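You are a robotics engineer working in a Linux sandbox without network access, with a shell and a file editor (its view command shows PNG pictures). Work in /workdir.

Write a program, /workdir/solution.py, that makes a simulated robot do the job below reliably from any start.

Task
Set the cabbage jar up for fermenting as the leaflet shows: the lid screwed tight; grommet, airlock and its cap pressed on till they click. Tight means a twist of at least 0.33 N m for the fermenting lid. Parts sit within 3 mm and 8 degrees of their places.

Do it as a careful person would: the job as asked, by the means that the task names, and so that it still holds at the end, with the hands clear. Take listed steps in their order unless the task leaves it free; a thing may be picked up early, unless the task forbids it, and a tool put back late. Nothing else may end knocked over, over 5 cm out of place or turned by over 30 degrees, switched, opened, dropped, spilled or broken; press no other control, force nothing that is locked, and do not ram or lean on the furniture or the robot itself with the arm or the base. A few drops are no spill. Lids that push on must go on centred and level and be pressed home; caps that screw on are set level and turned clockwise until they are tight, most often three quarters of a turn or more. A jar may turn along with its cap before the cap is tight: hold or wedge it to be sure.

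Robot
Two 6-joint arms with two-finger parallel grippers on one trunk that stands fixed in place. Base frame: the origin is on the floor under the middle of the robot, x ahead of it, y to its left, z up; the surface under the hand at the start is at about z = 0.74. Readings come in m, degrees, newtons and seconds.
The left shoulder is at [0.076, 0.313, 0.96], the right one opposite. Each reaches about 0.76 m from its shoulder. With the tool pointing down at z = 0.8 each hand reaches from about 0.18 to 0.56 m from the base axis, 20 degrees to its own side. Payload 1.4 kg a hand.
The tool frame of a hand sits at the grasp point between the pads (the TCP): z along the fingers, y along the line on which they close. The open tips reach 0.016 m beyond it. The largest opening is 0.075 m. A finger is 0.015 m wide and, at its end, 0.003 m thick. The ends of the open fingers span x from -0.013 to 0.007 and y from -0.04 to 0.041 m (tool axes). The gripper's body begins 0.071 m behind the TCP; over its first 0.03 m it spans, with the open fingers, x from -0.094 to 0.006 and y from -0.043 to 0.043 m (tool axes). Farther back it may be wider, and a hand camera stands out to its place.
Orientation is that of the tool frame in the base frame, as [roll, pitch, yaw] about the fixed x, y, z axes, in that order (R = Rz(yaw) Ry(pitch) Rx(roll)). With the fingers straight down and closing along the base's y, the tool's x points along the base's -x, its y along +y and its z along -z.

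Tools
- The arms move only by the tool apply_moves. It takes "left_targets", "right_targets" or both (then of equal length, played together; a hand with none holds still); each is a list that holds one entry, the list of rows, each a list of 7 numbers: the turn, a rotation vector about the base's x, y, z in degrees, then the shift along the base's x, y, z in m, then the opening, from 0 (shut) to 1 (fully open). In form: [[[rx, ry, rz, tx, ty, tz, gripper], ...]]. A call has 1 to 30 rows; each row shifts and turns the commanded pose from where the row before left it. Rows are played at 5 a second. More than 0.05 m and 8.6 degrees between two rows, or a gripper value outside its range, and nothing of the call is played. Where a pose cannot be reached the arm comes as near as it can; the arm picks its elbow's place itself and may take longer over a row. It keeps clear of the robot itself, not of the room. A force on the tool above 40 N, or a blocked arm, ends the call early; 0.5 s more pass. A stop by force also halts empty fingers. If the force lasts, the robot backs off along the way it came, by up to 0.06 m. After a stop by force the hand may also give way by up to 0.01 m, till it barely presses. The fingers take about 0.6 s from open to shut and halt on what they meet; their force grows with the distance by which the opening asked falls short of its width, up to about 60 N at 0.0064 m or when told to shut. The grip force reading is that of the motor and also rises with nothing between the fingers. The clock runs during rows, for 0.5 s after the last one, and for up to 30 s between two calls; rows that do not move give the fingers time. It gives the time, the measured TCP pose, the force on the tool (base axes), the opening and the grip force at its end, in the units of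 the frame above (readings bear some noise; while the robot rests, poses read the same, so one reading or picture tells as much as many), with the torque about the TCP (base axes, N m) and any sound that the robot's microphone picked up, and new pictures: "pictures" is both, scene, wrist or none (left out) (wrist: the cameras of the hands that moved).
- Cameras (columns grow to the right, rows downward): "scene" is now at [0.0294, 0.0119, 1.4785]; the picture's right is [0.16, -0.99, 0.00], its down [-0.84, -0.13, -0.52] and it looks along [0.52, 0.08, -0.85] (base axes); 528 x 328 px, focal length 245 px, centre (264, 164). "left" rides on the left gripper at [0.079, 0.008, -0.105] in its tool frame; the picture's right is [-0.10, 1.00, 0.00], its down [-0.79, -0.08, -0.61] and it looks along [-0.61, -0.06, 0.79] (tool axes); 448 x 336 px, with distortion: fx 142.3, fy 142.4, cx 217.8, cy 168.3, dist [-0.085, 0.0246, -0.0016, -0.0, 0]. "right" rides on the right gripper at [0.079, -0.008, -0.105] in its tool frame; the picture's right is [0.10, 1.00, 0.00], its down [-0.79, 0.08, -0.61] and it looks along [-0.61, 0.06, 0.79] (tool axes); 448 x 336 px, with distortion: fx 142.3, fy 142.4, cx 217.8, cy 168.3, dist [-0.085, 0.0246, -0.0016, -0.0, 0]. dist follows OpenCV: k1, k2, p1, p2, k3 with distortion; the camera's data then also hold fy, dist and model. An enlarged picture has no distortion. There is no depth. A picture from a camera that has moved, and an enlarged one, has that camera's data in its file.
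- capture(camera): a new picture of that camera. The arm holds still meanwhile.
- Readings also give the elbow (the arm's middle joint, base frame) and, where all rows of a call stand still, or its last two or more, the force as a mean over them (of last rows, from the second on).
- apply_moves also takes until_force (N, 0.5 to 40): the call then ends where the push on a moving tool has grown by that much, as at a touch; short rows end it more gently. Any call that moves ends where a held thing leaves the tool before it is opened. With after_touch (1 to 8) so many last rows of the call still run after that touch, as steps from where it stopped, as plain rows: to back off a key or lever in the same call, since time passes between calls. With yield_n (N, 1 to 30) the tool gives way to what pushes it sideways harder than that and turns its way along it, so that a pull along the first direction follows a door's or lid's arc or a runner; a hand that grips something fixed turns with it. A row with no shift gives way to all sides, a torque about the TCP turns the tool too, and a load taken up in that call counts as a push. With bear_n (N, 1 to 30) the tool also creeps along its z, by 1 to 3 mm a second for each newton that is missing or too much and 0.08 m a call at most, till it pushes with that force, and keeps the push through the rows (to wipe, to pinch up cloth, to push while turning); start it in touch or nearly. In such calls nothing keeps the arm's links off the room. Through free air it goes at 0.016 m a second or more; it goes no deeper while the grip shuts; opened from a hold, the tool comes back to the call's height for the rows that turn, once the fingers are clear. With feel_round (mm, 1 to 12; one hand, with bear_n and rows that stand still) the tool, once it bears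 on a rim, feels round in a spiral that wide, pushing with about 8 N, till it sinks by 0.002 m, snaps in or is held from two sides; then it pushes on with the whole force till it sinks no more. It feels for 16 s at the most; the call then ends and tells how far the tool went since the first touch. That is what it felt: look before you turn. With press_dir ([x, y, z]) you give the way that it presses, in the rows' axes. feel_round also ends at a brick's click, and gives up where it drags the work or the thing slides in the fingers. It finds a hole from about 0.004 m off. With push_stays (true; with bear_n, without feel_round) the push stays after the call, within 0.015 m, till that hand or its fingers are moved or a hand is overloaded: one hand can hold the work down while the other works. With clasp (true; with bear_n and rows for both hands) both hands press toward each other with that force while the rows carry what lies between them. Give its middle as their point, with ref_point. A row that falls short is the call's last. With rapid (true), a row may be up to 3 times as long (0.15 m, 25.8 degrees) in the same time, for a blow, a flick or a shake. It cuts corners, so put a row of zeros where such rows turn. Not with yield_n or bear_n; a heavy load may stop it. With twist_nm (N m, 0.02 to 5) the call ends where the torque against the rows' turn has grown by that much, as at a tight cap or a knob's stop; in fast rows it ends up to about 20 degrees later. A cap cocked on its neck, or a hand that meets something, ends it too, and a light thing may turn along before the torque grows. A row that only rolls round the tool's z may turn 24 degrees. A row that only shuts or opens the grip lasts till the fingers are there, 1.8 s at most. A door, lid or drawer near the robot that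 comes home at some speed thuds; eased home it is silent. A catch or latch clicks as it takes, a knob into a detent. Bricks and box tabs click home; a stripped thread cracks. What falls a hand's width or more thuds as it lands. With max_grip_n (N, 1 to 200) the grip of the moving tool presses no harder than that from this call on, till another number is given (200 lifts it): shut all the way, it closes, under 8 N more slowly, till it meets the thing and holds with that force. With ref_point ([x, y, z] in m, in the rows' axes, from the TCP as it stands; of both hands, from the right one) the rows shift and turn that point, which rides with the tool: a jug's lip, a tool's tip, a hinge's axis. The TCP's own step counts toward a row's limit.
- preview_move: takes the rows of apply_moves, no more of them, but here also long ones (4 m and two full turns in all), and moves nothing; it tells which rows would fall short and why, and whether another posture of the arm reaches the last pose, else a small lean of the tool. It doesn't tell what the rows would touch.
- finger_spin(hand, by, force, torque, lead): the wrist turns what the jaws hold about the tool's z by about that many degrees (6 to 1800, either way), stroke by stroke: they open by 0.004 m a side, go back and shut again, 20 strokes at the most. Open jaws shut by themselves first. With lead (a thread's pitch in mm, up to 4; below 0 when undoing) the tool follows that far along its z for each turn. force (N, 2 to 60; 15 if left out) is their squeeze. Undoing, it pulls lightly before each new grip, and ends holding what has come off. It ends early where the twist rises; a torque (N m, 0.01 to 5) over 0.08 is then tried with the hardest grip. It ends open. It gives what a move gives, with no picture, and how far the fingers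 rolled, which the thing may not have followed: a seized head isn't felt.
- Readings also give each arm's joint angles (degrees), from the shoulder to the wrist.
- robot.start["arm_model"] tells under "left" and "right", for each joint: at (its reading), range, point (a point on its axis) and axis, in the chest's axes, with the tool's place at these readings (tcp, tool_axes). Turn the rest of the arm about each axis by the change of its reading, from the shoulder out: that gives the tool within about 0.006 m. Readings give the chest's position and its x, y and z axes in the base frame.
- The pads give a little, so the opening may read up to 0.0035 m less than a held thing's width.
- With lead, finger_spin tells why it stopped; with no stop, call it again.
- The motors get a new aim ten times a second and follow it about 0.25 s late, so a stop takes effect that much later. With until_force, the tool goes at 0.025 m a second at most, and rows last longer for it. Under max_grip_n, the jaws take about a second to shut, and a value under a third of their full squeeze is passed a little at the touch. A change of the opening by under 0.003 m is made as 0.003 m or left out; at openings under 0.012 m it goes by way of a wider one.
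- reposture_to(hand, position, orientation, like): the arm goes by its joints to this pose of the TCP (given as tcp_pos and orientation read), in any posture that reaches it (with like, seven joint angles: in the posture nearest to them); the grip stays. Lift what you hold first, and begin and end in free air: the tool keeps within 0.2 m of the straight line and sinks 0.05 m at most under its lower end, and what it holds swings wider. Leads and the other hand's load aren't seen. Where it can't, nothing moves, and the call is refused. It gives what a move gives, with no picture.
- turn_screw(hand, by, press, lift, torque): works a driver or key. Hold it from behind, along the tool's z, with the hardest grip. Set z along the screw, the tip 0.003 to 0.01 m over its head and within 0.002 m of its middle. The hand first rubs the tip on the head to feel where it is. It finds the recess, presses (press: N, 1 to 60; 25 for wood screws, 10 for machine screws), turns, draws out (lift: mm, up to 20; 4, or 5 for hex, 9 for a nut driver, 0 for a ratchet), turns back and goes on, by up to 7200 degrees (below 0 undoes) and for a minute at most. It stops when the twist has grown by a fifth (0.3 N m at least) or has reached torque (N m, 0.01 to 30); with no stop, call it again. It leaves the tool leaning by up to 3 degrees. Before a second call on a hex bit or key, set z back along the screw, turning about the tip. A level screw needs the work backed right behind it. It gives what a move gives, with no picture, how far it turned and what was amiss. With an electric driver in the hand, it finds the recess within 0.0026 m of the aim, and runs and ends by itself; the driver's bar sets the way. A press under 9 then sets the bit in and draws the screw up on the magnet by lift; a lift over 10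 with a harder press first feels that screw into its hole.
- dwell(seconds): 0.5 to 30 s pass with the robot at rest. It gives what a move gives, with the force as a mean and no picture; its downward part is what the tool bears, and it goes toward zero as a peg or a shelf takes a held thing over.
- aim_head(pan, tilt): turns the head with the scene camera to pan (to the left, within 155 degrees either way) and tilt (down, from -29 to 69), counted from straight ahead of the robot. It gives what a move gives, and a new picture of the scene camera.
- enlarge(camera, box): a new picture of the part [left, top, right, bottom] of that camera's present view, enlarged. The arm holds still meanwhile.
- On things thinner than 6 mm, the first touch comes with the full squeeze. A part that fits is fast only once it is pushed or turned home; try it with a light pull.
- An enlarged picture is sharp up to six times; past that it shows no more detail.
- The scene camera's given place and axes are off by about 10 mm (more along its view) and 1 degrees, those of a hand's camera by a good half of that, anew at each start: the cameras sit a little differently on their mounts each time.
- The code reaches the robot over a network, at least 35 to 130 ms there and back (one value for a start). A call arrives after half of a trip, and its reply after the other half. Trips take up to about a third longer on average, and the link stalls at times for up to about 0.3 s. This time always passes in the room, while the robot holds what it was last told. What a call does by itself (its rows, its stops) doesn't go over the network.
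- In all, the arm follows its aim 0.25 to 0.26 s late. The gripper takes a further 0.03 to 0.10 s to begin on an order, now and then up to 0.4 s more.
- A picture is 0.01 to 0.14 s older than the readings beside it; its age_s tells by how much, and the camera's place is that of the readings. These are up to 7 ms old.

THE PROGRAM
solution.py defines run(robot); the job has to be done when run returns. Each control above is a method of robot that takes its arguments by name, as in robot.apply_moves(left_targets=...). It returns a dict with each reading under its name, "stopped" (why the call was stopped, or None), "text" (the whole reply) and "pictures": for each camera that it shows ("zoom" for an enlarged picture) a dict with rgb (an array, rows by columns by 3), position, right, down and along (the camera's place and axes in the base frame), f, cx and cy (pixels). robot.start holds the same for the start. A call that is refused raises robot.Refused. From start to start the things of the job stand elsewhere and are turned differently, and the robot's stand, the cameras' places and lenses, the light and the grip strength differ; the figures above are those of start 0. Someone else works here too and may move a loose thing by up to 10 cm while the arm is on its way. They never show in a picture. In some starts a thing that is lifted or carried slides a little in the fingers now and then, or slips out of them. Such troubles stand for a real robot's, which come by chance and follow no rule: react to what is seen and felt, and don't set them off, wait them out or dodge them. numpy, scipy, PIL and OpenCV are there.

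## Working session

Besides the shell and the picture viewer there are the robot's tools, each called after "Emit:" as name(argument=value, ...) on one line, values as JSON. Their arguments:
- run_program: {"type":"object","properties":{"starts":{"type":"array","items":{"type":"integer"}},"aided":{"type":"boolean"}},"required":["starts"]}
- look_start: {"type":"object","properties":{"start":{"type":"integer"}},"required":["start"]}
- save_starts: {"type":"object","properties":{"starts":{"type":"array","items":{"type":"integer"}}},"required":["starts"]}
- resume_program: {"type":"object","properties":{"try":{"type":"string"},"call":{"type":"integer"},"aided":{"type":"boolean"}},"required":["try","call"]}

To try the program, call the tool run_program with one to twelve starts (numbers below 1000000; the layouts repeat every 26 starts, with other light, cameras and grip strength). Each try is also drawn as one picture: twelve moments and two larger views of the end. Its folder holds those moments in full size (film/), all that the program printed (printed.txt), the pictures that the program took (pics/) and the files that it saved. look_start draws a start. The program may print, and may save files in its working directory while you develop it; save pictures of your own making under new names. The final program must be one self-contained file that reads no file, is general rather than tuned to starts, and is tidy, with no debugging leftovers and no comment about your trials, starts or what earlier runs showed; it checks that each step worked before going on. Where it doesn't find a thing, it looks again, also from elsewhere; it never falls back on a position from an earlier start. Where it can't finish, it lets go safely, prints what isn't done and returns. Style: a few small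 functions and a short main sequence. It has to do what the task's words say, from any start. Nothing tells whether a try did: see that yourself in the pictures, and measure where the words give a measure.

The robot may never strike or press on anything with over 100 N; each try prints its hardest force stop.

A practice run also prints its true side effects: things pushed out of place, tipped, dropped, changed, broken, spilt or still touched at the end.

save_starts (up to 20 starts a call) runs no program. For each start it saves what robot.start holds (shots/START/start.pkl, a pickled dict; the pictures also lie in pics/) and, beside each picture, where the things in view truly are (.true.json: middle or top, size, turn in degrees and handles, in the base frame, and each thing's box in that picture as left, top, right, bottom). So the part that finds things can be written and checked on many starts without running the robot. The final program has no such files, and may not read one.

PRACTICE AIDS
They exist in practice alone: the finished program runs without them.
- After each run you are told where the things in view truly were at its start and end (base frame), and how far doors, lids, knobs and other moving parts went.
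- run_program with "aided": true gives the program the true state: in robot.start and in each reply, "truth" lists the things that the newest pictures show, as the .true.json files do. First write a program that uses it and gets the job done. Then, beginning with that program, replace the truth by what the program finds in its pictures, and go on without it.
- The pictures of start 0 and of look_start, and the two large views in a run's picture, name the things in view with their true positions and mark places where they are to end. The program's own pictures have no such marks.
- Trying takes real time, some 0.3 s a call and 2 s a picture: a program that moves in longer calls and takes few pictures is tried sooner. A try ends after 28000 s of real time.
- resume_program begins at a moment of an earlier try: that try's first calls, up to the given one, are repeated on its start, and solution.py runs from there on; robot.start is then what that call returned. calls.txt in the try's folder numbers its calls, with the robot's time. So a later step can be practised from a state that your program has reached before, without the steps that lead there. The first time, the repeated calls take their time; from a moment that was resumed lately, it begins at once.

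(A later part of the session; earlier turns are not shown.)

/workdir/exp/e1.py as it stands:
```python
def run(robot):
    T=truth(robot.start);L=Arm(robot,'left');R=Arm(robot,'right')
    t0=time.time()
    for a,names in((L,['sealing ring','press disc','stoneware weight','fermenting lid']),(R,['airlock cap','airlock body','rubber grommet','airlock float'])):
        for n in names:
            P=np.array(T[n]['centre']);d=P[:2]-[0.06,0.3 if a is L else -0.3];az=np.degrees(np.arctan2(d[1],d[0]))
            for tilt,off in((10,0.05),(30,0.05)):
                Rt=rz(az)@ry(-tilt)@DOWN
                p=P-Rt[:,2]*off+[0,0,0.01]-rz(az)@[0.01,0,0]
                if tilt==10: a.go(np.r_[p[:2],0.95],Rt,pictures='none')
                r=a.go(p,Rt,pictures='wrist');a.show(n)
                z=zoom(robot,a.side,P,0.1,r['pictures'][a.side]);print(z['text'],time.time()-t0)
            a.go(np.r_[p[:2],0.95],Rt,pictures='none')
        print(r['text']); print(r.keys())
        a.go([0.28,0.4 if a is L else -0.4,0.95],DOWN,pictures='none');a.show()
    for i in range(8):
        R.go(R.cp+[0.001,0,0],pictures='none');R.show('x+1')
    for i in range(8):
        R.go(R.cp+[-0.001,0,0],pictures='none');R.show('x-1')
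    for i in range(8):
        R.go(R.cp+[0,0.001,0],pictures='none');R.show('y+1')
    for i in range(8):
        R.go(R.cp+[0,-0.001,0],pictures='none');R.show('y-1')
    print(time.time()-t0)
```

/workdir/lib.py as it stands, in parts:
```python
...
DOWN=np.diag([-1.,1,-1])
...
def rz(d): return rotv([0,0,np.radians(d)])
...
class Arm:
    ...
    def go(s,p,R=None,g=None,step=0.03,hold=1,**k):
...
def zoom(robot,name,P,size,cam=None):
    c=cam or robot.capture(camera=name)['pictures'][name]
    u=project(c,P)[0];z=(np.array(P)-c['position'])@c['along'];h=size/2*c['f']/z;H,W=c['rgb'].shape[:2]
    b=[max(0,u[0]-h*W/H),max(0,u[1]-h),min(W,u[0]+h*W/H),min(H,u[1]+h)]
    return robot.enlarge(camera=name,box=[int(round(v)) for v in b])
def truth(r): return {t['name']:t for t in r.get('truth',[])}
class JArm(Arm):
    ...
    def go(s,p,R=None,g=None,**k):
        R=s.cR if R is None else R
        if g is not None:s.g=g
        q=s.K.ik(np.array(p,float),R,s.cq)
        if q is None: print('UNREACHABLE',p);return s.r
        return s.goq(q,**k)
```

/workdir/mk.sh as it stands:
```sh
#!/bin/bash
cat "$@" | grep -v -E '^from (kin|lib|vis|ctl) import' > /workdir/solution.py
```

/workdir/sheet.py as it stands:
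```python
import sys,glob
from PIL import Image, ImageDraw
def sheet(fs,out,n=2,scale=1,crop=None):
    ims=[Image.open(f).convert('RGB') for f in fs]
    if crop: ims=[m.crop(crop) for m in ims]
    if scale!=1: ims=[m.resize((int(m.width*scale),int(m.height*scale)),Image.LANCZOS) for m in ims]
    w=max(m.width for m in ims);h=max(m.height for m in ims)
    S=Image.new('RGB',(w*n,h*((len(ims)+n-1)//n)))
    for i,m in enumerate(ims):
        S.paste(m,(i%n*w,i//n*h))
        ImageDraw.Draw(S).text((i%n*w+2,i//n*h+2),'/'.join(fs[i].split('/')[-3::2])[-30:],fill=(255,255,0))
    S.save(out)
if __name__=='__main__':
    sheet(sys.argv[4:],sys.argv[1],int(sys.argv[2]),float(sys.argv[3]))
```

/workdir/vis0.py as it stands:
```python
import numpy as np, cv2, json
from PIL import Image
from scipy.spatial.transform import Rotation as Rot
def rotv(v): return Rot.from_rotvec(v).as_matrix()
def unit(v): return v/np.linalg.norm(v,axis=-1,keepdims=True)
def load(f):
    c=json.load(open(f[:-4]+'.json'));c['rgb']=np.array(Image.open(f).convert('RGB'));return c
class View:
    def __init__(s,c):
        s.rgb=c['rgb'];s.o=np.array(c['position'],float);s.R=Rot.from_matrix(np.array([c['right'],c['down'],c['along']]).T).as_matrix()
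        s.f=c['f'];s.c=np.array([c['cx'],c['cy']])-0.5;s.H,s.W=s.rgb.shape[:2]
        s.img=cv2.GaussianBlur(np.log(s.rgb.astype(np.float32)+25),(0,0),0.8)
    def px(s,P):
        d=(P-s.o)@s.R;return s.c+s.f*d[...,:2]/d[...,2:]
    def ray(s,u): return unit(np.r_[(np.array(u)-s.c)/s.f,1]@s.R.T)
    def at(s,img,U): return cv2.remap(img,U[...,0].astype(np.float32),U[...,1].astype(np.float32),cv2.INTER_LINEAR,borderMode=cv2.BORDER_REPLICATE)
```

View /workdir/pics/a.png

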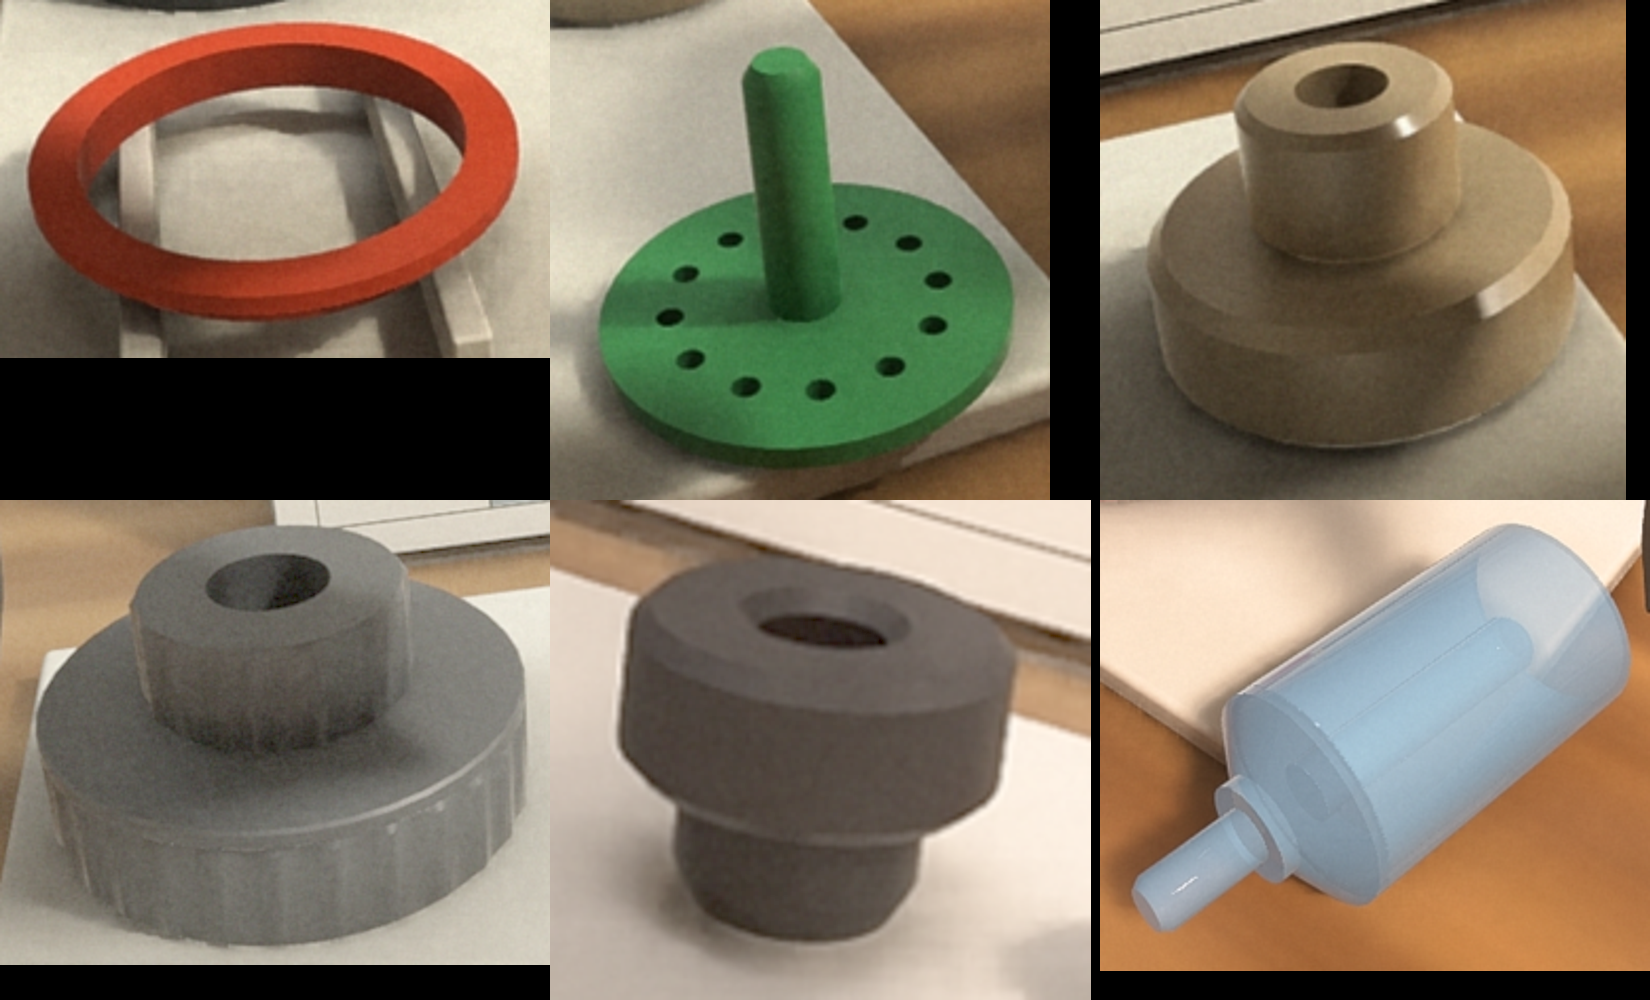

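```bash
cd /workdir; cat >> vis0.py <<'E'
def frame(a):
    e=unit(np.cross(a,[1,0,0] if abs(a[0])<0.8 else [0,1,0]));return np.array([e,np.cross(a,e),a]).T
class Shape:
    GRID=0.00025
    def __init__(s,outline,clear=False,rings=()):
        s.v=np.array(outline,float)/1000;s.clear=clear;s.setup()
    def setup(s):
        s.radius,s.height=s.v.max(0)
        m=np.zeros((int(s.height/s.GRID)+9,int(s.radius/s.GRID)+5),np.uint8)
        cv2.fillPoly(m,[np.round(s.v/s.GRID+[0,4]).astype(np.int32)],1)
        s.solid=cv2.erode(m,np.ones((3,3),np.uint8))>0
        d=unit(np.roll(s.v,-1,0)-s.v);s.normal=np.c_[d[:,1],-d[:,0]]
    def hides(s,pose,P,eye):
        F=frame(pose[1]);L=(P-pose[0])@F;D=unit((eye-pose[0])@F-L)
        size=np.hypot(s.radius,s.height/2)
        mid=(([0,0,s.height/2]-L)*D).sum(1,keepdims=True)
        t=np.maximum(mid-size,0.0006)+np.linspace(0,1,90)*np.maximum(mid+size-np.maximum(mid-size,0.0006),0)
        X=L[:,None]+t[...,None]*D[:,None]
        i=np.clip(X[...,2]/s.GRID+4.5,0,s.solid.shape[0]-1).astype(int)
        j=np.minimum(np.hypot(X[...,0],X[...,1])/s.GRID+0.5,s.solid.shape[1]-1).astype(int)
        return s.solid[i,j].any(1)
    def edges(s,pose,view,gap=4):
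        F=frame(pose[1]);eye=(view.o-pose[0])@F;step=gap*np.linalg.norm(eye)/view.f
        rho,az=np.hypot(*eye[:2]),np.arctan2(eye[1],eye[0]);out=[]
        n=len(s.v)
        for i,(r,z) in enumerate(s.v):
            if r<=0:continue
            n0,n1=s.normal[i-1],s.normal[i]
            ph=np.linspace(0,2*np.pi,int(max(12,2*np.pi*r/step)),endpoint=False)
            f0,f1=[m[0]*(rho*np.cos(ph-az)-r)+m[1]*(eye[2]-z)>0 for m in(n0,n1)]
            convex=n0[0]*n1[1]-n0[1]*n1[0]>0
            kind=np.where(f0&f1,1,np.where((f0^f1)&convex,2,0))
            out.append(np.c_[ph*0+r,ph*0+z,ph,ph*0,ph*0+1,ph*0,kind,ph*0+i,ph*0][kind>0])
            r1,z1=s.v[(i+1)%n]
            if n1[0]>0.05 and r1>0:
                c=(r-n1[1]*(eye[2]-z)/n1[0])/rho
                if abs(c)<1:
                    k=int(max(1,np.hypot(r1-r,z1-z)/step));t=(np.arange(k)+.5)/k
                    for sg in(-1,1):
                        out.append(np.c_[r+t*(r1-r),z+t*(z1-z),t*0+az+sg*np.arccos(c),t*0+r1-r,t*0,t*0+z1-z,t*0+2,t*0+i,t])
        E=np.vstack(out);co,si=np.cos(E[:,2]),np.sin(E[:,2])
        P=np.c_[E[:,0]*co,E[:,0]*si,E[:,1]]@F.T+pose[0]
        T=unit(np.c_[E[:,3]*co-E[:,4]*si,E[:,3]*si+E[:,4]*co,E[:,5]])@F.T
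        U=view.px(P);ok=(U>3).all(1)&(U<[view.W-4,view.H-4]).all(1)
        ok[ok]=~s.hides(pose,P[ok],view.o)
        t=unit(view.px(P+1e-4*T)-U)
        return P[ok],U[ok],np.c_[t[:,1],-t[:,0]][ok],E[ok]
def scan(view,U,N,w):
    s=np.arange(-w-1,w+1.01,0.5);T=np.c_[-N[:,1],N[:,0]]
    X=U[:,None]+s[:,None]*N[:,None]
    C=sum(view.at(view.img,X+k*T[:,None]) for k in(-1.5,0,1.5))/3
    G=np.linalg.norm(C[:,2:]-C[:,:-2],axis=2)
    a,b,c=G[:,:-2],G[:,1:-1],G[:,2:]
    peak=(b>a)&(b>=c)
    return s[2:-2]+0.25*np.clip((a-c)/np.minimum(a-2*b+c,-1e-6),-1,1),np.where(peak,b*b/(b*b+0.035**2),0)*(b>0.012)
def measure(view,shape,pose,sig):
    P,U,N,E=shape.edges(pose,view)
    off,g=scan(view,U,N,np.ceil(2.5*sig))
    w=g*np.exp(-off**2/(2*sig*sig));tot=w.sum(1)+0.1
    res=(w*off).sum(1)/(w.sum(1)+1e-9);W=w.sum(1)/tot*np.where(E[:,6]==2,1,0.5 if sig<2 else 0.2)
    d=(P-view.o)@view.R
    G=np.c_[N,-(N*d[:,:2]).sum(1)/d[:,2]]*(view.f/d[:,2:])@view.R.T
    return P,U,N,E,res,W,G,w.max(1)
def fit(views,shape,pose,sigs=(8,8,6,6,4,4,3,3,2,2,1.5,1.5,1,1,1)):
    c,a=pose
    for sig in sigs:
        H=np.diag([1/.02**2]*3+[1/.2**2]*3)*sig**2;b=np.zeros(6);mid=c+a*shape.height/2
        for v in views:
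            P,U,N,E,res,W,G,sup=measure(v,shape,(c,a),sig)
            J=np.c_[G,np.cross(P-mid,G)];H+=J.T@(J*W[:,None]);b+=J.T@(W*res)
        x=np.linalg.solve(H,b)*(1.5 if sig>1 else 1);a=rotv(x[3:])@a;c=mid+x[:3]-a*shape.height/2
    return (c,a),sup[E[:,6]==2].mean()
def draw(view,items,k=2):
    im=cv2.resize(view.rgb,None,fx=k,fy=k,interpolation=cv2.INTER_CUBIC)
    for shape,pose in items:
        P,U,N,E=shape.edges(pose,view)
        for u,e in zip(U,E): cv2.circle(im,tuple(np.round(((u+.5)*k-.5)*16).astype(int)),12,(0,255,255) if e[6]==2 else (255,0,255),-1,cv2.LINE_AA,4)
    return im
def mask(view,shape,pose):
    m=np.zeros((view.H,view.W),np.uint8);F=frame(pose[1]);ph=np.linspace(0,2*np.pi,33)
    R=view.px(np.stack([shape.v[:,:1]*np.cos(ph),shape.v[:,:1]*np.sin(ph),shape.v[:,1:]+0*ph],2)@F.T+pose[0])
    R=np.round(R).astype(np.int32);Q=np.stack([R[:,:-1],R[:,1:],np.roll(R,-1,0)[:,1:],np.roll(R,-1,0)[:,:-1]],2).reshape(-1,4,2)
    for q in Q: cv2.fillConvexPoly(m,q,1)
    return m
def shift_search(view,shape,pose,reach=90):
    gx=cv2.Sobel(view.img,cv2.CV_32F,1,0)/8;gy=cv2.Sobel(view.img,cv2.CV_32F,0,1)/8
    P,U,N,E=shape.edges(pose,view);k=E[:,6]==2;U,N=U[k],N[k]
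    bins=np.round(np.arctan2(N[:,1],N[:,0])/np.pi*8).astype(int)%8;S=0
    for b in range(8):
        t=b*np.pi/8;g=np.linalg.norm(gx*np.cos(t)+gy*np.sin(t),axis=2);o=np.linalg.norm(gy*np.cos(t)-gx*np.sin(t),axis=2)
        g=np.maximum(g-1.5*o,0);g=(g/(g+0.03)).astype(np.float32);g=cv2.GaussianBlur(cv2.dilate(g,np.ones((5,5))),(0,0),2)
        g=np.pad(g,reach)
        for u in np.round(U[bins==b]).astype(int): S=S+g[u[1]:u[1]+2*reach+1,u[0]:u[0]+2*reach+1]
    j,i=np.unravel_index(S.argmax(),S.shape);mid=pose[0]+pose[1]*shape.height/2
    r=view.ray(view.px(mid)+[i-reach,j-reach]);new=view.o+r*np.linalg.norm(mid-view.o)
    a=Rot.align_vectors([r],[unit(mid-view.o)])[0].apply(pose[1])
    return new-a*shape.height/2,a
SH={
'press disc':Shape([(0,0),(27.5,0),(27.5,3.5),(4.8,3.5),(4.8,37.5),(3.3,40),(0,40)]),
'stoneware weight':Shape([(5.5,0),(23,0),(25,2),(25,16),(23,18),(12,18),(12,31.5),(10.5,33),(5.5,33)]),
'sealing ring':Shape([(25.5,0),(27.5,0),(28,4.5),(32.2,4.5),(32.2,7.5),(25.5,7.5)]),
'fermenting lid':Shape([(34,0),(37.3,0),(37.3,18),(36.3,19),(20,19),(20,36),(8.8,36),(8.8,16),(34,16)]),
'rubber grommet':Shape([(4.3,0),(7,0),(8.7,3),(8.7,10),(11.5,10),(13.7,12),(13.7,20.5),(12.2,22),(6,22),(4.3,20)]),
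'airlock body':Shape([(0,0),(3,0),(4.2,2),(4.2,19),(8,19),(8,23),(18,29),(18,84),(16,84),(16,31),(0,31)]),
'airlock float':Shape([(10.5,0),(12,0),(12,35),(11,36),(0,36),(0,33),(10.5,33)]),
'airlock cap':Shape([(18.5,0),(20.5,0),(20.5,15),(19.5,16),(0,16),(0,12),(18.5,12)]),
}
def true_pose(t,shape):
    y,k=np.radians([t['yaw'],t['tilt']])
    a=np.array([0,0,1.]) if t['tilt']<3 else np.array([np.cos(y)*np.sin(k),np.sin(y)*np.sin(k),np.cos(k)])
    return np.array(t['centre'])-a*shape.height/2,a
E
cat > t1.py <<'E'
from vis0 import *
import time
np.set_printoptions(precision=4,suppress=True,linewidth=200)
T={t['name']:t for t in json.load(open('shots/0/pics/000_scene.true.json'))['things']}
names=['sealing ring','press disc','stoneware weight','fermenting lid','airlock cap','airlock body','rubber grommet','airlock float']
fs='003 006 011 013 018 020 025 027 034 036 041 043 048 051 056 058'.split()
ims=[]
for i,f in enumerate(fs):
    n=names[i//2];v=View(load(f'runs/004_start0/pics/{f}_zoom.png'));sh=SH[n];tp=true_pose(T[n],sh)
    if n=='airlock body':
        a=np.array([0.978,-0.208,0]);tp=(np.array(T[n]['centre'])-a*.042,a)
    t0=time.time();p=shift_search(v,sh,tp);p,q=fit([v],sh,p)
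    print(n,((p[0]-tp[0])*1000).round(1),np.degrees(np.cross(tp[1],p[1])).round(1),round(q,2),round(time.time()-t0,2))
    im=draw(v,[(sh,p)]);u=(v.px(p[0]+p[1]*sh.height/2)*2).astype(int)
    h=int(np.hypot(sh.radius,sh.height/2)*v.f/np.linalg.norm(p[0]-v.o)*2.3)
    ims.append(cv2.resize(np.pad(im,((400,400),(400,400),(0,0)))[u[1]+400-h:u[1]+400+h,u[0]+400-h:u[0]+400+h],(400,400),interpolation=cv2.INTER_AREA))
Image.fromarray(np.vstack([np.hstack(ims[i:i+4]) for i in range(0,16,4)])).save('pics/a.png')
E
python t1.py
```

```text
sealing ring [ -1.5  -3.2 -11.4] [-2.2  2.7  0. ] 0.85 0.16
sealing ring [  3.7  -2.7 -14.9] [-2.5  2.3  0. ] 0.81 0.12
press disc [ -1.8  -1.1 -13.3] [-1.2  2.8  0. ] 0.79 0.12
press disc [  3.6  -2.  -16.3] [-1.9  3.2  0. ] 0.87 0.24
stoneware weight [-5.8  3.2 -5.4] [-1.6  3.9  0. ] 0.44 0.15
stoneware weight [ -2.6   3.1 -11.1] [-1.4  6.1  0. ] 0.63 0.19
fermenting lid [ -0.1   0.5 -11.9] [-2.1  1.7  0. ] 0.72 0.19
fermenting lid [  6.2   0.7 -15.3] [-2.4  1.7  0. ] 0.67 0.15
airlock cap [-3.6 -1.9 -0.8] [ 1.2  1.8 -0. ] 0.9 0.1
airlock cap [-0.6 -0.9 -2.7] [ 1.6  2.5 -0. ] 0.89 0.13
airlock body [-4.2  0.9 -0.9] [ 0.1  0.4 -4.8] 0.72 0.13
airlock body [-0.9  0.1 -1.1] [ 0.5  2.6 -3.4] 0.74 0.16
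rubber grommet [-4.1 -6.8  0.7] [ 0.7  1.9 -0. ] 0.88 0.25
rubber grommet [-2.5 -6.5 -2.6] [ 2.1  1.9 -0. ] 0.88 0.22
airlock float [-3.7 -5.3  0.7] [ 2.7 -1.6  0. ] 0.79 0.11
airlock float [ 1.8 -0.6 -3.6] [ 6.7 -4.   0. ] 0.69 0.09
```

View /workdir/pics/a.png

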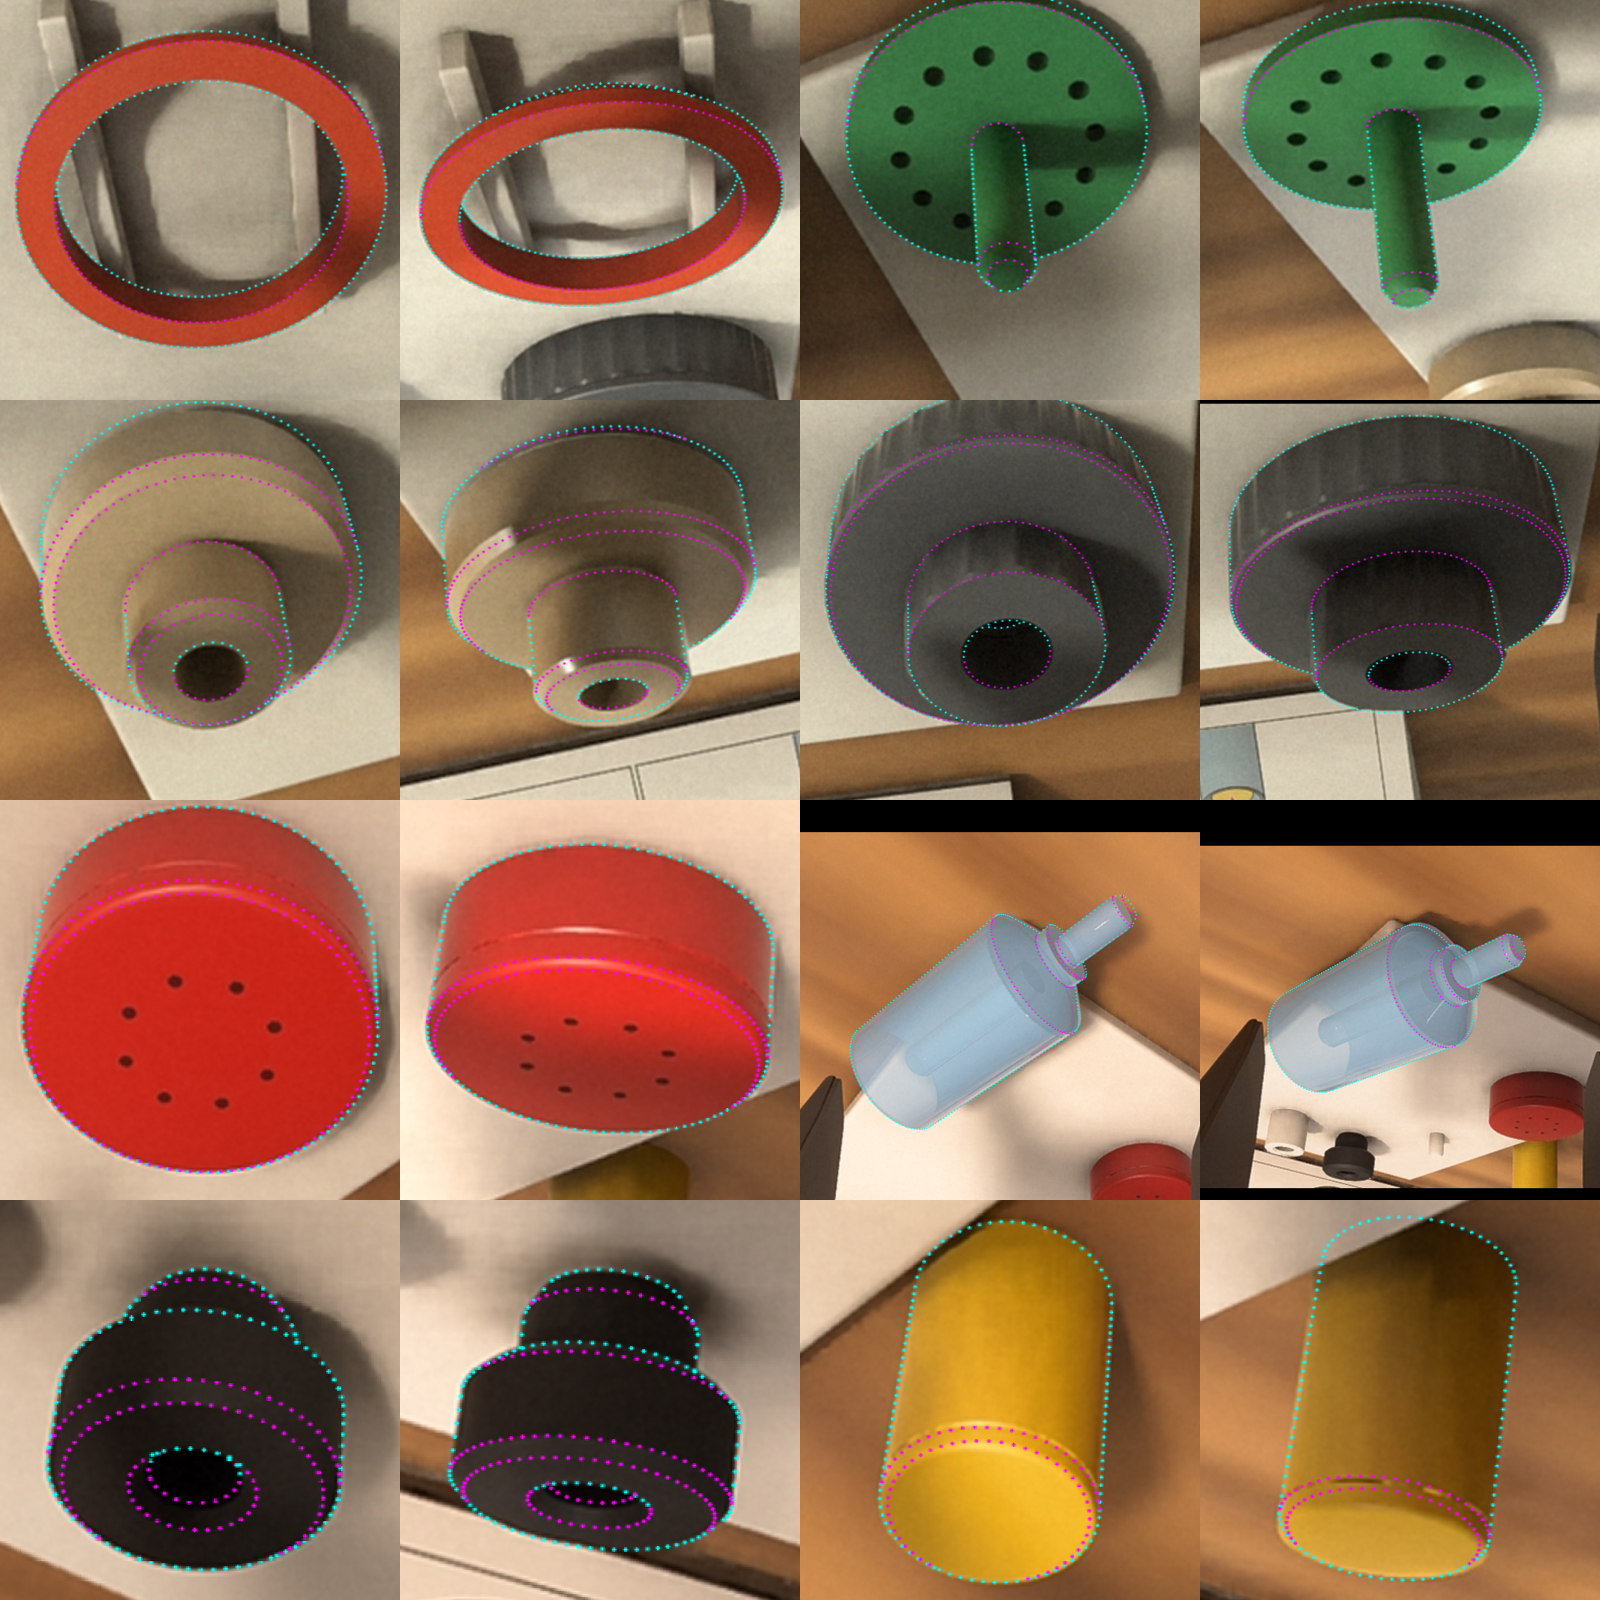

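```bash
cd /workdir; cat > exp/e3.py <<'E'
def run(robot):
    L=JArm(robot,'left');R=JArm(robot,'right');T={}
    for a,sg in((L,1),(R,-1)):
        a.go([0.27,0.42*sg,0.9],rz(20*sg)@DOWN,hold=1)
    r=robot.aim_head(pan=5,tilt=58);c=r['pictures']['scene'];T.update(truth(r))
    for y in(0.33,0.06,-0.21): T.update(truth(zoom(robot,'scene',[0.5,y,0.76],0.30,c)))
    for n in T:
        if 'hose' not in n and 'board' not in n: zoom(robot,'scene',T[n]['centre'],0.17,c)
    pickle.dump(T,open('T.pkl','wb'))
    for a,sg in((L,1),(R,-1)):
        a.go([0.26,0.2*sg,0.8],rz(-20*sg)@DOWN,hold=1)
        for g in(1,0.4):
            a.go(a.cp,g=g,hold=4);robot.enlarge(camera=a.side,box=[148,126,288,231]);print(a.w)
        a.go([0.27,0.42*sg,0.9],rz(20*sg)@DOWN,hold=1)
E
./mk.sh kin.py lib.py exp/e3.py
```

```text
(no output)
```

Emit:
run_program(starts=[2,3,5,6,7,9], aided=true)

```text
start 2: the program ran to its end; ended at 25 s after 27 calls; force stops 0; side effects: none; picture: runs/007_start2/film.png
truly, at the start (base frame, m): cabbage jar middle [0.511, 0.063, 0.811], turned -17.0 degrees; press disc middle [0.447, 0.175, 0.768], turned -90.0 degrees; stoneware weight middle [0.534, 0.172, 0.764], turned 123.0 degrees; sealing ring middle [0.447, 0.26, 0.76], turned -90.0 degrees; airlock float middle [0.603, -0.031, 0.758], turned -31.0 degrees; fermenting lid middle [0.541, 0.287, 0.766], turned -1.0 degrees; rubber grommet middle [0.386, -0.162, 0.751], turned -112.0 degrees; airlock body middle [0.641, -0.186, 0.757], turned -110.0 degrees; airlock cap middle [0.41, -0.039, 0.753], turned 147.0 degrees; black hose plug middle [0.438, 0.533, 0.756], turned -37.0 degrees; black hose plug middle [0.438, 0.571, 0.756], turned 36.0 degrees; yellow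 hose plug middle [0.438, 0.609, 0.756], turned -13.0 degrees; yellow hose plug middle [0.438, 0.647, 0.756], turned 13.0 degrees; airlock board middle [0.502, -0.12, 0.753], turned -90.0 degrees; black hose middle [0.542, 0.552, 0.753]; short hose board middle [0.552, 0.59, 0.744], turned -90.0 degrees
truly, at the end (base frame, m): cabbage jar middle [0.511, 0.063, 0.811], turned -17.0 degrees; press disc middle [0.447, 0.175, 0.768], turned -90.0 degrees; stoneware weight middle [0.534, 0.172, 0.764], turned 123.0 degrees; sealing ring middle [0.447, 0.26, 0.76], turned -90.0 degrees; airlock float middle [0.603, -0.031, 0.758], turned -31.0 degrees; fermenting lid middle [0.541, 0.287, 0.766], turned -1.0 degrees; rubber grommet middle [0.386, -0.162, 0.751], turned -112.0 degrees; airlock body middle [0.641, -0.186, 0.757], turned -110.0 degrees; airlock cap middle [0.41, -0.039, 0.753], turned 147.0 degrees; green hose plug middle [0.438, -0.413, 0.756], turned 10.0 degrees; green hose plug middle [0.438, -0.451, 0.756], turned -15.0 degrees; red hose plug middle [0.438, -0.491, 0.756], turned 5.0 degrees; black hose plug middle [0.438, 0.533, 0.756], turned -37.0 degrees; red hose plug middle [0.438, -0.529, 0.756], turned -19.0 degrees; yellow hose plug middle [0.438, 0.647, 0.756], turned 13.0 degrees; jar weight board middle [0.502, 0.22, 0.748], turned -90.0 degrees
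0.075
0.0295
0.075
0.03

start 3: the program ran to its end; ended at 25 s after 27 calls; force stops 0; side effects: none; picture: runs/007_start3/film.png
truly, at the start (base frame, m): cabbage jar middle [0.537, 0.042, 0.811], turned 146.0 degrees; press disc middle [0.414, 0.161, 0.768], turned 23.0 degrees; stoneware weight middle [0.543, 0.205, 0.764], turned -100.0 degrees; sealing ring middle [0.447, 0.26, 0.76], turned -90.0 degrees; airlock float middle [0.437, -0.187, 0.766], turned 28.0 degrees; fermenting lid middle [0.596, 0.316, 0.763], turned -166.0 degrees; rubber grommet middle [0.579, -0.206, 0.752], turned 176.0 degrees; airlock body middle [0.622, -0.074, 0.758], turned 0.0 degrees; airlock cap middle [0.386, -0.08, 0.753], turned -107.0 degrees; black hose plug middle [0.438, 0.533, 0.756], turned -37.0 degrees; black hose plug middle [0.438, 0.571, 0.756], turned 36.0 degrees; airlock board middle [0.502, -0.12, 0.753], turned -90.0 degrees; yellow hose plug middle [0.438, 0.609, 0.756], turned -13.0 degrees; yellow hose plug middle [0.438, 0.647, 0.756], turned 13.0 degrees; green hose plug middle [0.438, -0.413, 0.756], turned 10.0 degrees; black hose middle [0.542, 0.552, 0.753]
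truly, at the end (base frame, m): cabbage jar middle [0.537, 0.042, 0.811], turned 146.0 degrees; press disc middle [0.414, 0.161, 0.768], turned 23.0 degrees; stoneware weight middle [0.543, 0.205, 0.764], turned -100.0 degrees; sealing ring middle [0.447, 0.26, 0.76], turned -90.0 degrees; airlock float middle [0.437, -0.187, 0.766], turned 28.0 degrees; fermenting lid middle [0.596, 0.316, 0.763], turned -166.0 degrees; rubber grommet middle [0.579, -0.206, 0.752], turned 176.0 degrees; airlock body middle [0.622, -0.074, 0.758], turned 0.0 degrees; airlock cap middle [0.386, -0.08, 0.753], turned -107.0 degrees; green hose plug middle [0.438, -0.413, 0.756], turned 10.0 degrees; green hose plug middle [0.438, -0.451, 0.756], turned -15.0 degrees; red hose plug middle [0.438, -0.491, 0.756], turned 5.0 degrees; black hose plug middle [0.438, 0.533, 0.756], turned -37.0 degrees; yellow hose plug middle [0.438, 0.609, 0.756], turned -13.0 degrees; yellow hose plug middle [0.438, 0.647, 0.756], turned 13.0 degrees; long hose board middle [0.552, -0.51, 0.744], turned -90.0 degrees
0.075
0.0304
0.075
0.0301

start 5: the program ran to its end; ended at 26 s after 27 calls; force stops 0; side effects: none; picture: runs/007_start5/film.png
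truly, at the start (base frame, m): cabbage jar middle [0.424, 0.107, 0.811], turned -176.0 degrees; press disc middle [0.462, 0.22, 0.768], turned -45.0 degrees; stoneware weight middle [0.557, 0.225, 0.764], turned -90.0 degrees; sealing ring middle [0.447, 0.31, 0.76], turned -90.0 degrees; airlock float middle [0.621, -0.082, 0.759], turned -83.0 degrees; fermenting lid middle [0.552, 0.31, 0.766], turned -90.0 degrees; rubber grommet middle [0.387, -0.029, 0.751], turned 26.0 degrees; airlock body middle [0.466, -0.078, 0.766], turned 21.0 degrees; airlock cap middle [0.515, 0.012, 0.754], turned 8.0 degrees; jar weight board middle [0.502, 0.27, 0.748], turned -90.0 degrees; airlock board middle [0.502, -0.07, 0.753], turned -90.0 degrees; green hose plug middle [0.438, -0.363, 0.756], turned 10.0 degrees; green hose plug middle [0.438, -0.401, 0.756], turned -15.0 degrees; red hose plug middle [0.438, -0.441, 0.756], turned 5.0 degrees
truly, at the end (base frame, m): cabbage jar middle [0.424, 0.107, 0.811], turned -176.0 degrees; press disc middle [0.462, 0.22, 0.768], turned -45.0 degrees; stoneware weight middle [0.557, 0.225, 0.764], turned -90.0 degrees; sealing ring middle [0.447, 0.31, 0.76], turned -90.0 degrees; airlock float middle [0.621, -0.082, 0.759], turned -83.0 degrees; fermenting lid middle [0.552, 0.31, 0.766], turned -90.0 degrees; rubber grommet middle [0.387, -0.029, 0.751], turned 26.0 degrees; airlock body middle [0.466, -0.078, 0.766], turned 21.0 degrees; airlock cap middle [0.515, 0.012, 0.754], turned 8.0 degrees; green hose plug middle [0.438, -0.401, 0.756], turned -15.0 degrees; red hose plug middle [0.438, -0.441, 0.756], turned 5.0 degrees; green hose plug middle [0.438, -0.363, 0.756], turned 10.0 degrees; red hose plug middle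 [0.438, -0.479, 0.756], turned -19.0 degrees; black hose plug middle [0.438, 0.583, 0.756], turned -37.0 degrees; black hose plug middle [0.438, 0.621, 0.756], turned 36.0 degrees; jar weight board middle [0.502, 0.27, 0.748], turned -90.0 degrees
0.075
0.0305
0.075
0.0305

start 6: the program ran to its end; ended at 28 s after 27 calls; force stops 0; side effects: none; picture: runs/007_start6/film.png
truly, at the start (base frame, m): cabbage jar middle [0.465, 0.095, 0.811], turned 135.0 degrees; press disc middle [0.437, 0.216, 0.768], turned -2.0 degrees; stoneware weight middle [0.571, 0.21, 0.764], turned -134.0 degrees; sealing ring middle [0.447, 0.31, 0.76], turned -90.0 degrees; airlock float middle [0.401, -0.165, 0.752], turned -21.0 degrees; fermenting lid middle [0.541, 0.359, 0.766], turned -163.0 degrees; rubber grommet middle [0.531, -0.05, 0.759], turned 5.0 degrees; airlock body middle [0.472, 0.026, 0.757], turned 75.0 degrees; airlock cap middle [0.495, -0.15, 0.755], turned 157.0 degrees; airlock board middle [0.502, -0.07, 0.753], turned -90.0 degrees; jar weight board middle [0.502, 0.27, 0.748], turned -90.0 degrees; green hose plug middle [0.438, -0.363, 0.756], turned 10.0 degrees; green hose plug middle [0.438, -0.401, 0.756], turned -15.0 degrees; red hose plug middle [0.438, -0.441, 0.756], turned 5.0 degrees; green hose middle [0.576, -0.381, 0.752]
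truly, at the end (base frame, m): cabbage jar middle [0.465, 0.095, 0.811], turned 135.0 degrees; press disc middle [0.437, 0.216, 0.768], turned -2.0 degrees; stoneware weight middle [0.571, 0.21, 0.764], turned -134.0 degrees; sealing ring middle [0.447, 0.31, 0.76], turned -90.0 degrees; airlock float middle [0.401, -0.165, 0.752], turned -21.0 degrees; fermenting lid middle [0.541, 0.359, 0.766], turned -163.0 degrees; rubber grommet middle [0.531, -0.05, 0.759], turned 5.0 degrees; airlock body middle [0.472, 0.026, 0.757], turned 75.0 degrees; airlock cap middle [0.495, -0.15, 0.755], turned 157.0 degrees; green hose plug middle [0.438, -0.401, 0.756], turned -15.0 degrees; red hose plug middle [0.438, -0.441, 0.756], turned 5.0 degrees; green hose plug middle [0.438, -0.363, 0.756], turned 10.0 degrees; red hose plug middle [0.438, -0.479, 0.756], turned -19.0 degrees; black hose plug middle [0.438, 0.583, 0.756], turned -37.0 degrees; black hose plug middle [0.438, 0.621, 0.756], turned 36.0 degrees; jar weight board middle [0.502, 0.27, 0.748], turned -90.0 degrees
0.0751
0.0303
0.0751
0.0303

start 7: the program ran to its end; ended at 23 s after 27 calls; force stops 0; side effects: none; picture: runs/007_start7/film.png
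truly, at the start (base frame, m): cabbage jar middle [0.457, 0.094, 0.811], turned 176.0 degrees; press disc middle [0.447, 0.225, 0.768], turned -90.0 degrees; stoneware weight middle [0.546, 0.201, 0.764], turned 88.0 degrees; sealing ring middle [0.447, 0.31, 0.76], turned -90.0 degrees; airlock float middle [0.408, -0.131, 0.766], turned -57.0 degrees; fermenting lid middle [0.568, 0.34, 0.766], turned 35.0 degrees; rubber grommet middle [0.46, 0.013, 0.752], turned 27.0 degrees; airlock body middle [0.509, -0.089, 0.766], turned -75.0 degrees; airlock cap middle [0.477, -0.147, 0.756], turned 178.0 degrees; red hose plug middle [0.438, -0.441, 0.756], turned 5.0 degrees; red hose plug middle [0.438, -0.479, 0.756], turned -19.0 degrees; green hose plug middle [0.438, -0.401, 0.756], turned -15.0 degrees; green hose plug middle [0.438, -0.363, 0.756], turned 10.0 degrees; black hose plug middle [0.438, 0.583, 0.756], turned -37.0 degrees; black hose plug middle [0.438, 0.621, 0.756], turned 36.0 degrees; yellow hose plug middle [0.438, 0.659, 0.756], turned -13.0 degrees
truly, at the end (base frame, m): cabbage jar middle [0.457, 0.094, 0.811], turned 176.0 degrees; press disc middle [0.447, 0.225, 0.768], turned -90.0 degrees; stoneware weight middle [0.546, 0.201, 0.764], turned 88.0 degrees; sealing ring middle [0.447, 0.31, 0.76], turned -90.0 degrees; airlock float middle [0.408, -0.131, 0.766], turned -57.0 degrees; fermenting lid middle [0.568, 0.34, 0.766], turned 35.0 degrees; rubber grommet middle [0.46, 0.013, 0.752], turned 27.0 degrees; airlock body middle [0.509, -0.089, 0.766], turned -75.0 degrees; airlock cap middle [0.477, -0.147, 0.756], turned 178.0 degrees; green hose plug middle [0.438, -0.401, 0.756], turned -15.0 degrees; red hose plug middle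 [0.438, -0.441, 0.756], turned 5.0 degrees; green hose plug middle [0.438, -0.363, 0.756], turned 10.0 degrees; red hose plug middle [0.438, -0.479, 0.756], turned -19.0 degrees; black hose plug middle [0.438, 0.583, 0.756], turned -37.0 degrees; jar weight board middle [0.502, 0.27, 0.748], turned -90.0 degrees; yellow hose plug middle [0.438, 0.659, 0.756], turned -13.0 degrees
0.0751
0.0303
0.0751
0.0303

start 9: the program ran to its end; ended at 25 s after 27 calls; force stops 0; side effects: none; picture: runs/007_start9/film.png
truly, at the start (base frame, m): cabbage jar middle [0.481, 0.11, 0.811], turned 105.0 degrees; press disc middle [0.462, 0.234, 0.768], turned 5.0 degrees; stoneware weight middle [0.557, 0.225, 0.764], turned -90.0 degrees; sealing ring middle [0.447, 0.31, 0.76], turned -90.0 degrees; airlock float middle [0.407, -0.004, 0.766], turned -32.0 degrees; fermenting lid middle [0.552, 0.31, 0.766], turned -90.0 degrees; rubber grommet middle [0.48, -0.063, 0.759], turned 88.0 degrees; airlock body middle [0.576, -0.072, 0.766], turned 56.0 degrees; airlock cap middle [0.576, -0.028, 0.756], turned -117.0 degrees; black hose plug middle [0.438, 0.583, 0.756], turned -37.0 degrees; black hose plug middle [0.438, 0.621, 0.756], turned 36.0 degrees; airlock board middle [0.502, -0.07, 0.753], turned -90.0 degrees; yellow hose plug middle [0.438, 0.659, 0.756], turned -13.0 degrees; yellow hose plug middle [0.438, 0.697, 0.756], turned 13.0 degrees; green hose plug middle [0.438, -0.363, 0.756], turned 10.0 degrees; black hose middle [0.542, 0.602, 0.753]
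truly, at the end (base frame, m): cabbage jar middle [0.481, 0.11, 0.811], turned 105.0 degrees; press disc middle [0.462, 0.234, 0.768], turned 5.0 degrees; stoneware weight middle [0.557, 0.225, 0.764], turned -90.0 degrees; sealing ring middle [0.447, 0.31, 0.76], turned -90.0 degrees; airlock float middle [0.407, -0.004, 0.766], turned -32.0 degrees; fermenting lid middle [0.552, 0.31, 0.766], turned -90.0 degrees; rubber grommet middle [0.48, -0.063, 0.759], turned 88.0 degrees; airlock body middle [0.576, -0.072, 0.766], turned 56.0 degrees; airlock cap middle [0.576, -0.028, 0.756], turned -117.0 degrees; green hose plug middle [0.438, -0.401, 0.756], turned -15.0 degrees; red hose plug middle [0.438, -0.441, 0.756], turned 5.0 degrees; green hose plug middle [0.438, -0.363, 0.756], turned 10.0 degrees; red hose plug middle [0.438, -0.479, 0.756], turned -19.0 degrees; black hose plug middle [0.438, 0.583, 0.756], turned -37.0 degrees; jar weight board middle [0.502, 0.27, 0.748], turned -90.0 degrees; long hose board middle [0.552, -0.46, 0.744], turned -90.0 degrees
0.0749
0.0302
0.0749
0.0305
```

```bash
cd /workdir; ls runs; ls runs/007*/pics | grep png | tr '\n' ' '; F=""; for d in $(ls -d runs/* | tail -6); do F="$F $(ls $d/pics/*zoom.png | tail -4 | sed -n '1p;4p')"; done; python sheet.py pics/a.png 4 0.9 $F
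```

```text
001_start0
003_start0
004_start0
005_start0
006_start0
007_start2
007_start3
007_start5
007_start6
007_start7
007_start9
000_left.png 000_right.png 000_scene.png 003_scene.png 004_zoom.png 005_zoom.png 006_zoom.png 007_zoom.png 008_zoom.png 009_zoom.png 010_zoom.png 011_zoom.png 012_zoom.png 013_zoom.png 014_zoom.png 015_zoom.png 019_zoom.png 021_zoom.png 026_zoom.png 028_zoom.png 000_left.png 000_right.png 000_scene.png 003_scene.png 004_zoom.png 005_zoom.png 006_zoom.png 007_zoom.png 008_zoom.png 009_zoom.png 010_zoom.png 011_zoom.png 012_zoom.png 013_zoom.png 014_zoom.png 015_zoom.png 019_zoom.png 021_zoom.png 026_zoom.png 028_zoom.png 000_left.png 000_right.png 000_scene.png 004_scene.png 005_zoom.png 006_zoom.png 007_zoom.png 008_zoom.png 009_zoom.png 010_zoom.png 011_zoom.png 012_zoom.png 013_zoom.png 014_zoom.png 015_zoom.png 016_zoom.png 020_zoom.png 022_zoom.png 027_zoom.png 029_zoom.png 000_left.png 000_right.png 000_scene.png 004_scene.png 005_zoom.png 006_zoom.png 007_zoom.png 008_zoom.png 009_zoom.png 010_zoom.png 011_zoom.png 012_zoom.png 013_zoom.png 014_zoom.png 015_zoom.png 016_zoom.png 020_zoom.png 022_zoom.png 027_zoom.png 030_zoom.png 000_left.png 000_right.png 000_scene.png 003_scene.png 004_zoom.png 005_zoom.png 006_zoom.png 007_zoom.png 008_zoom.png 009_zoom.png 010_zoom.png 011_zoom.png 012_zoom.png 013_zoom.png 014_zoom.png 015_zoom.png 018_zoom.png 021_zoom.png 026_zoom.png 028_zoom.png 000_left.png 000_right.png 000_scene.png 004_scene.png 005_zoom.png 006_zoom.png 007_zoom.png 008_zoom.png 009_zoom.png 010_zoom.png 011_zoom.png 012_zoom.png 013_zoom.png 014_zoom.png 015_zoom.png 016_zoom.png 020_zoom.png 022_zoom.png 027_zoom.png 029_zoom.png 
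```

View /workdir/pics/a.png

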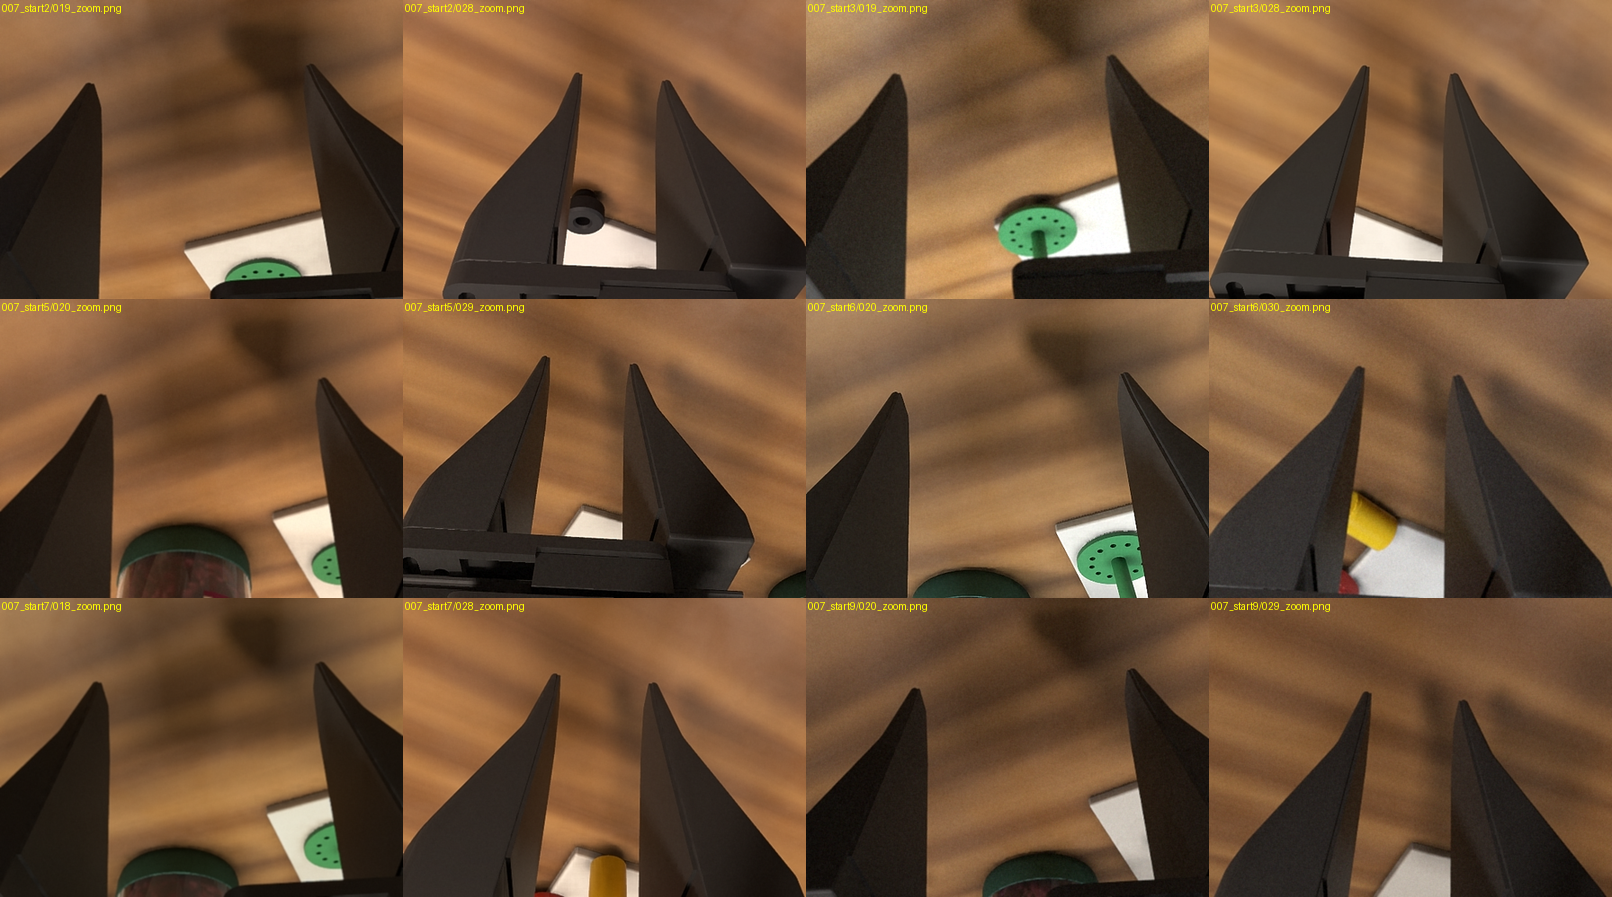

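```bash
cd /workdir; F=""; for d in runs/007_start{3,5,6,7}; do F="$F $(ls $d/pics/*zoom.png | head -3)"; done; python sheet.py pics/b.png 3 1 $F
```

```text
(no output)
```

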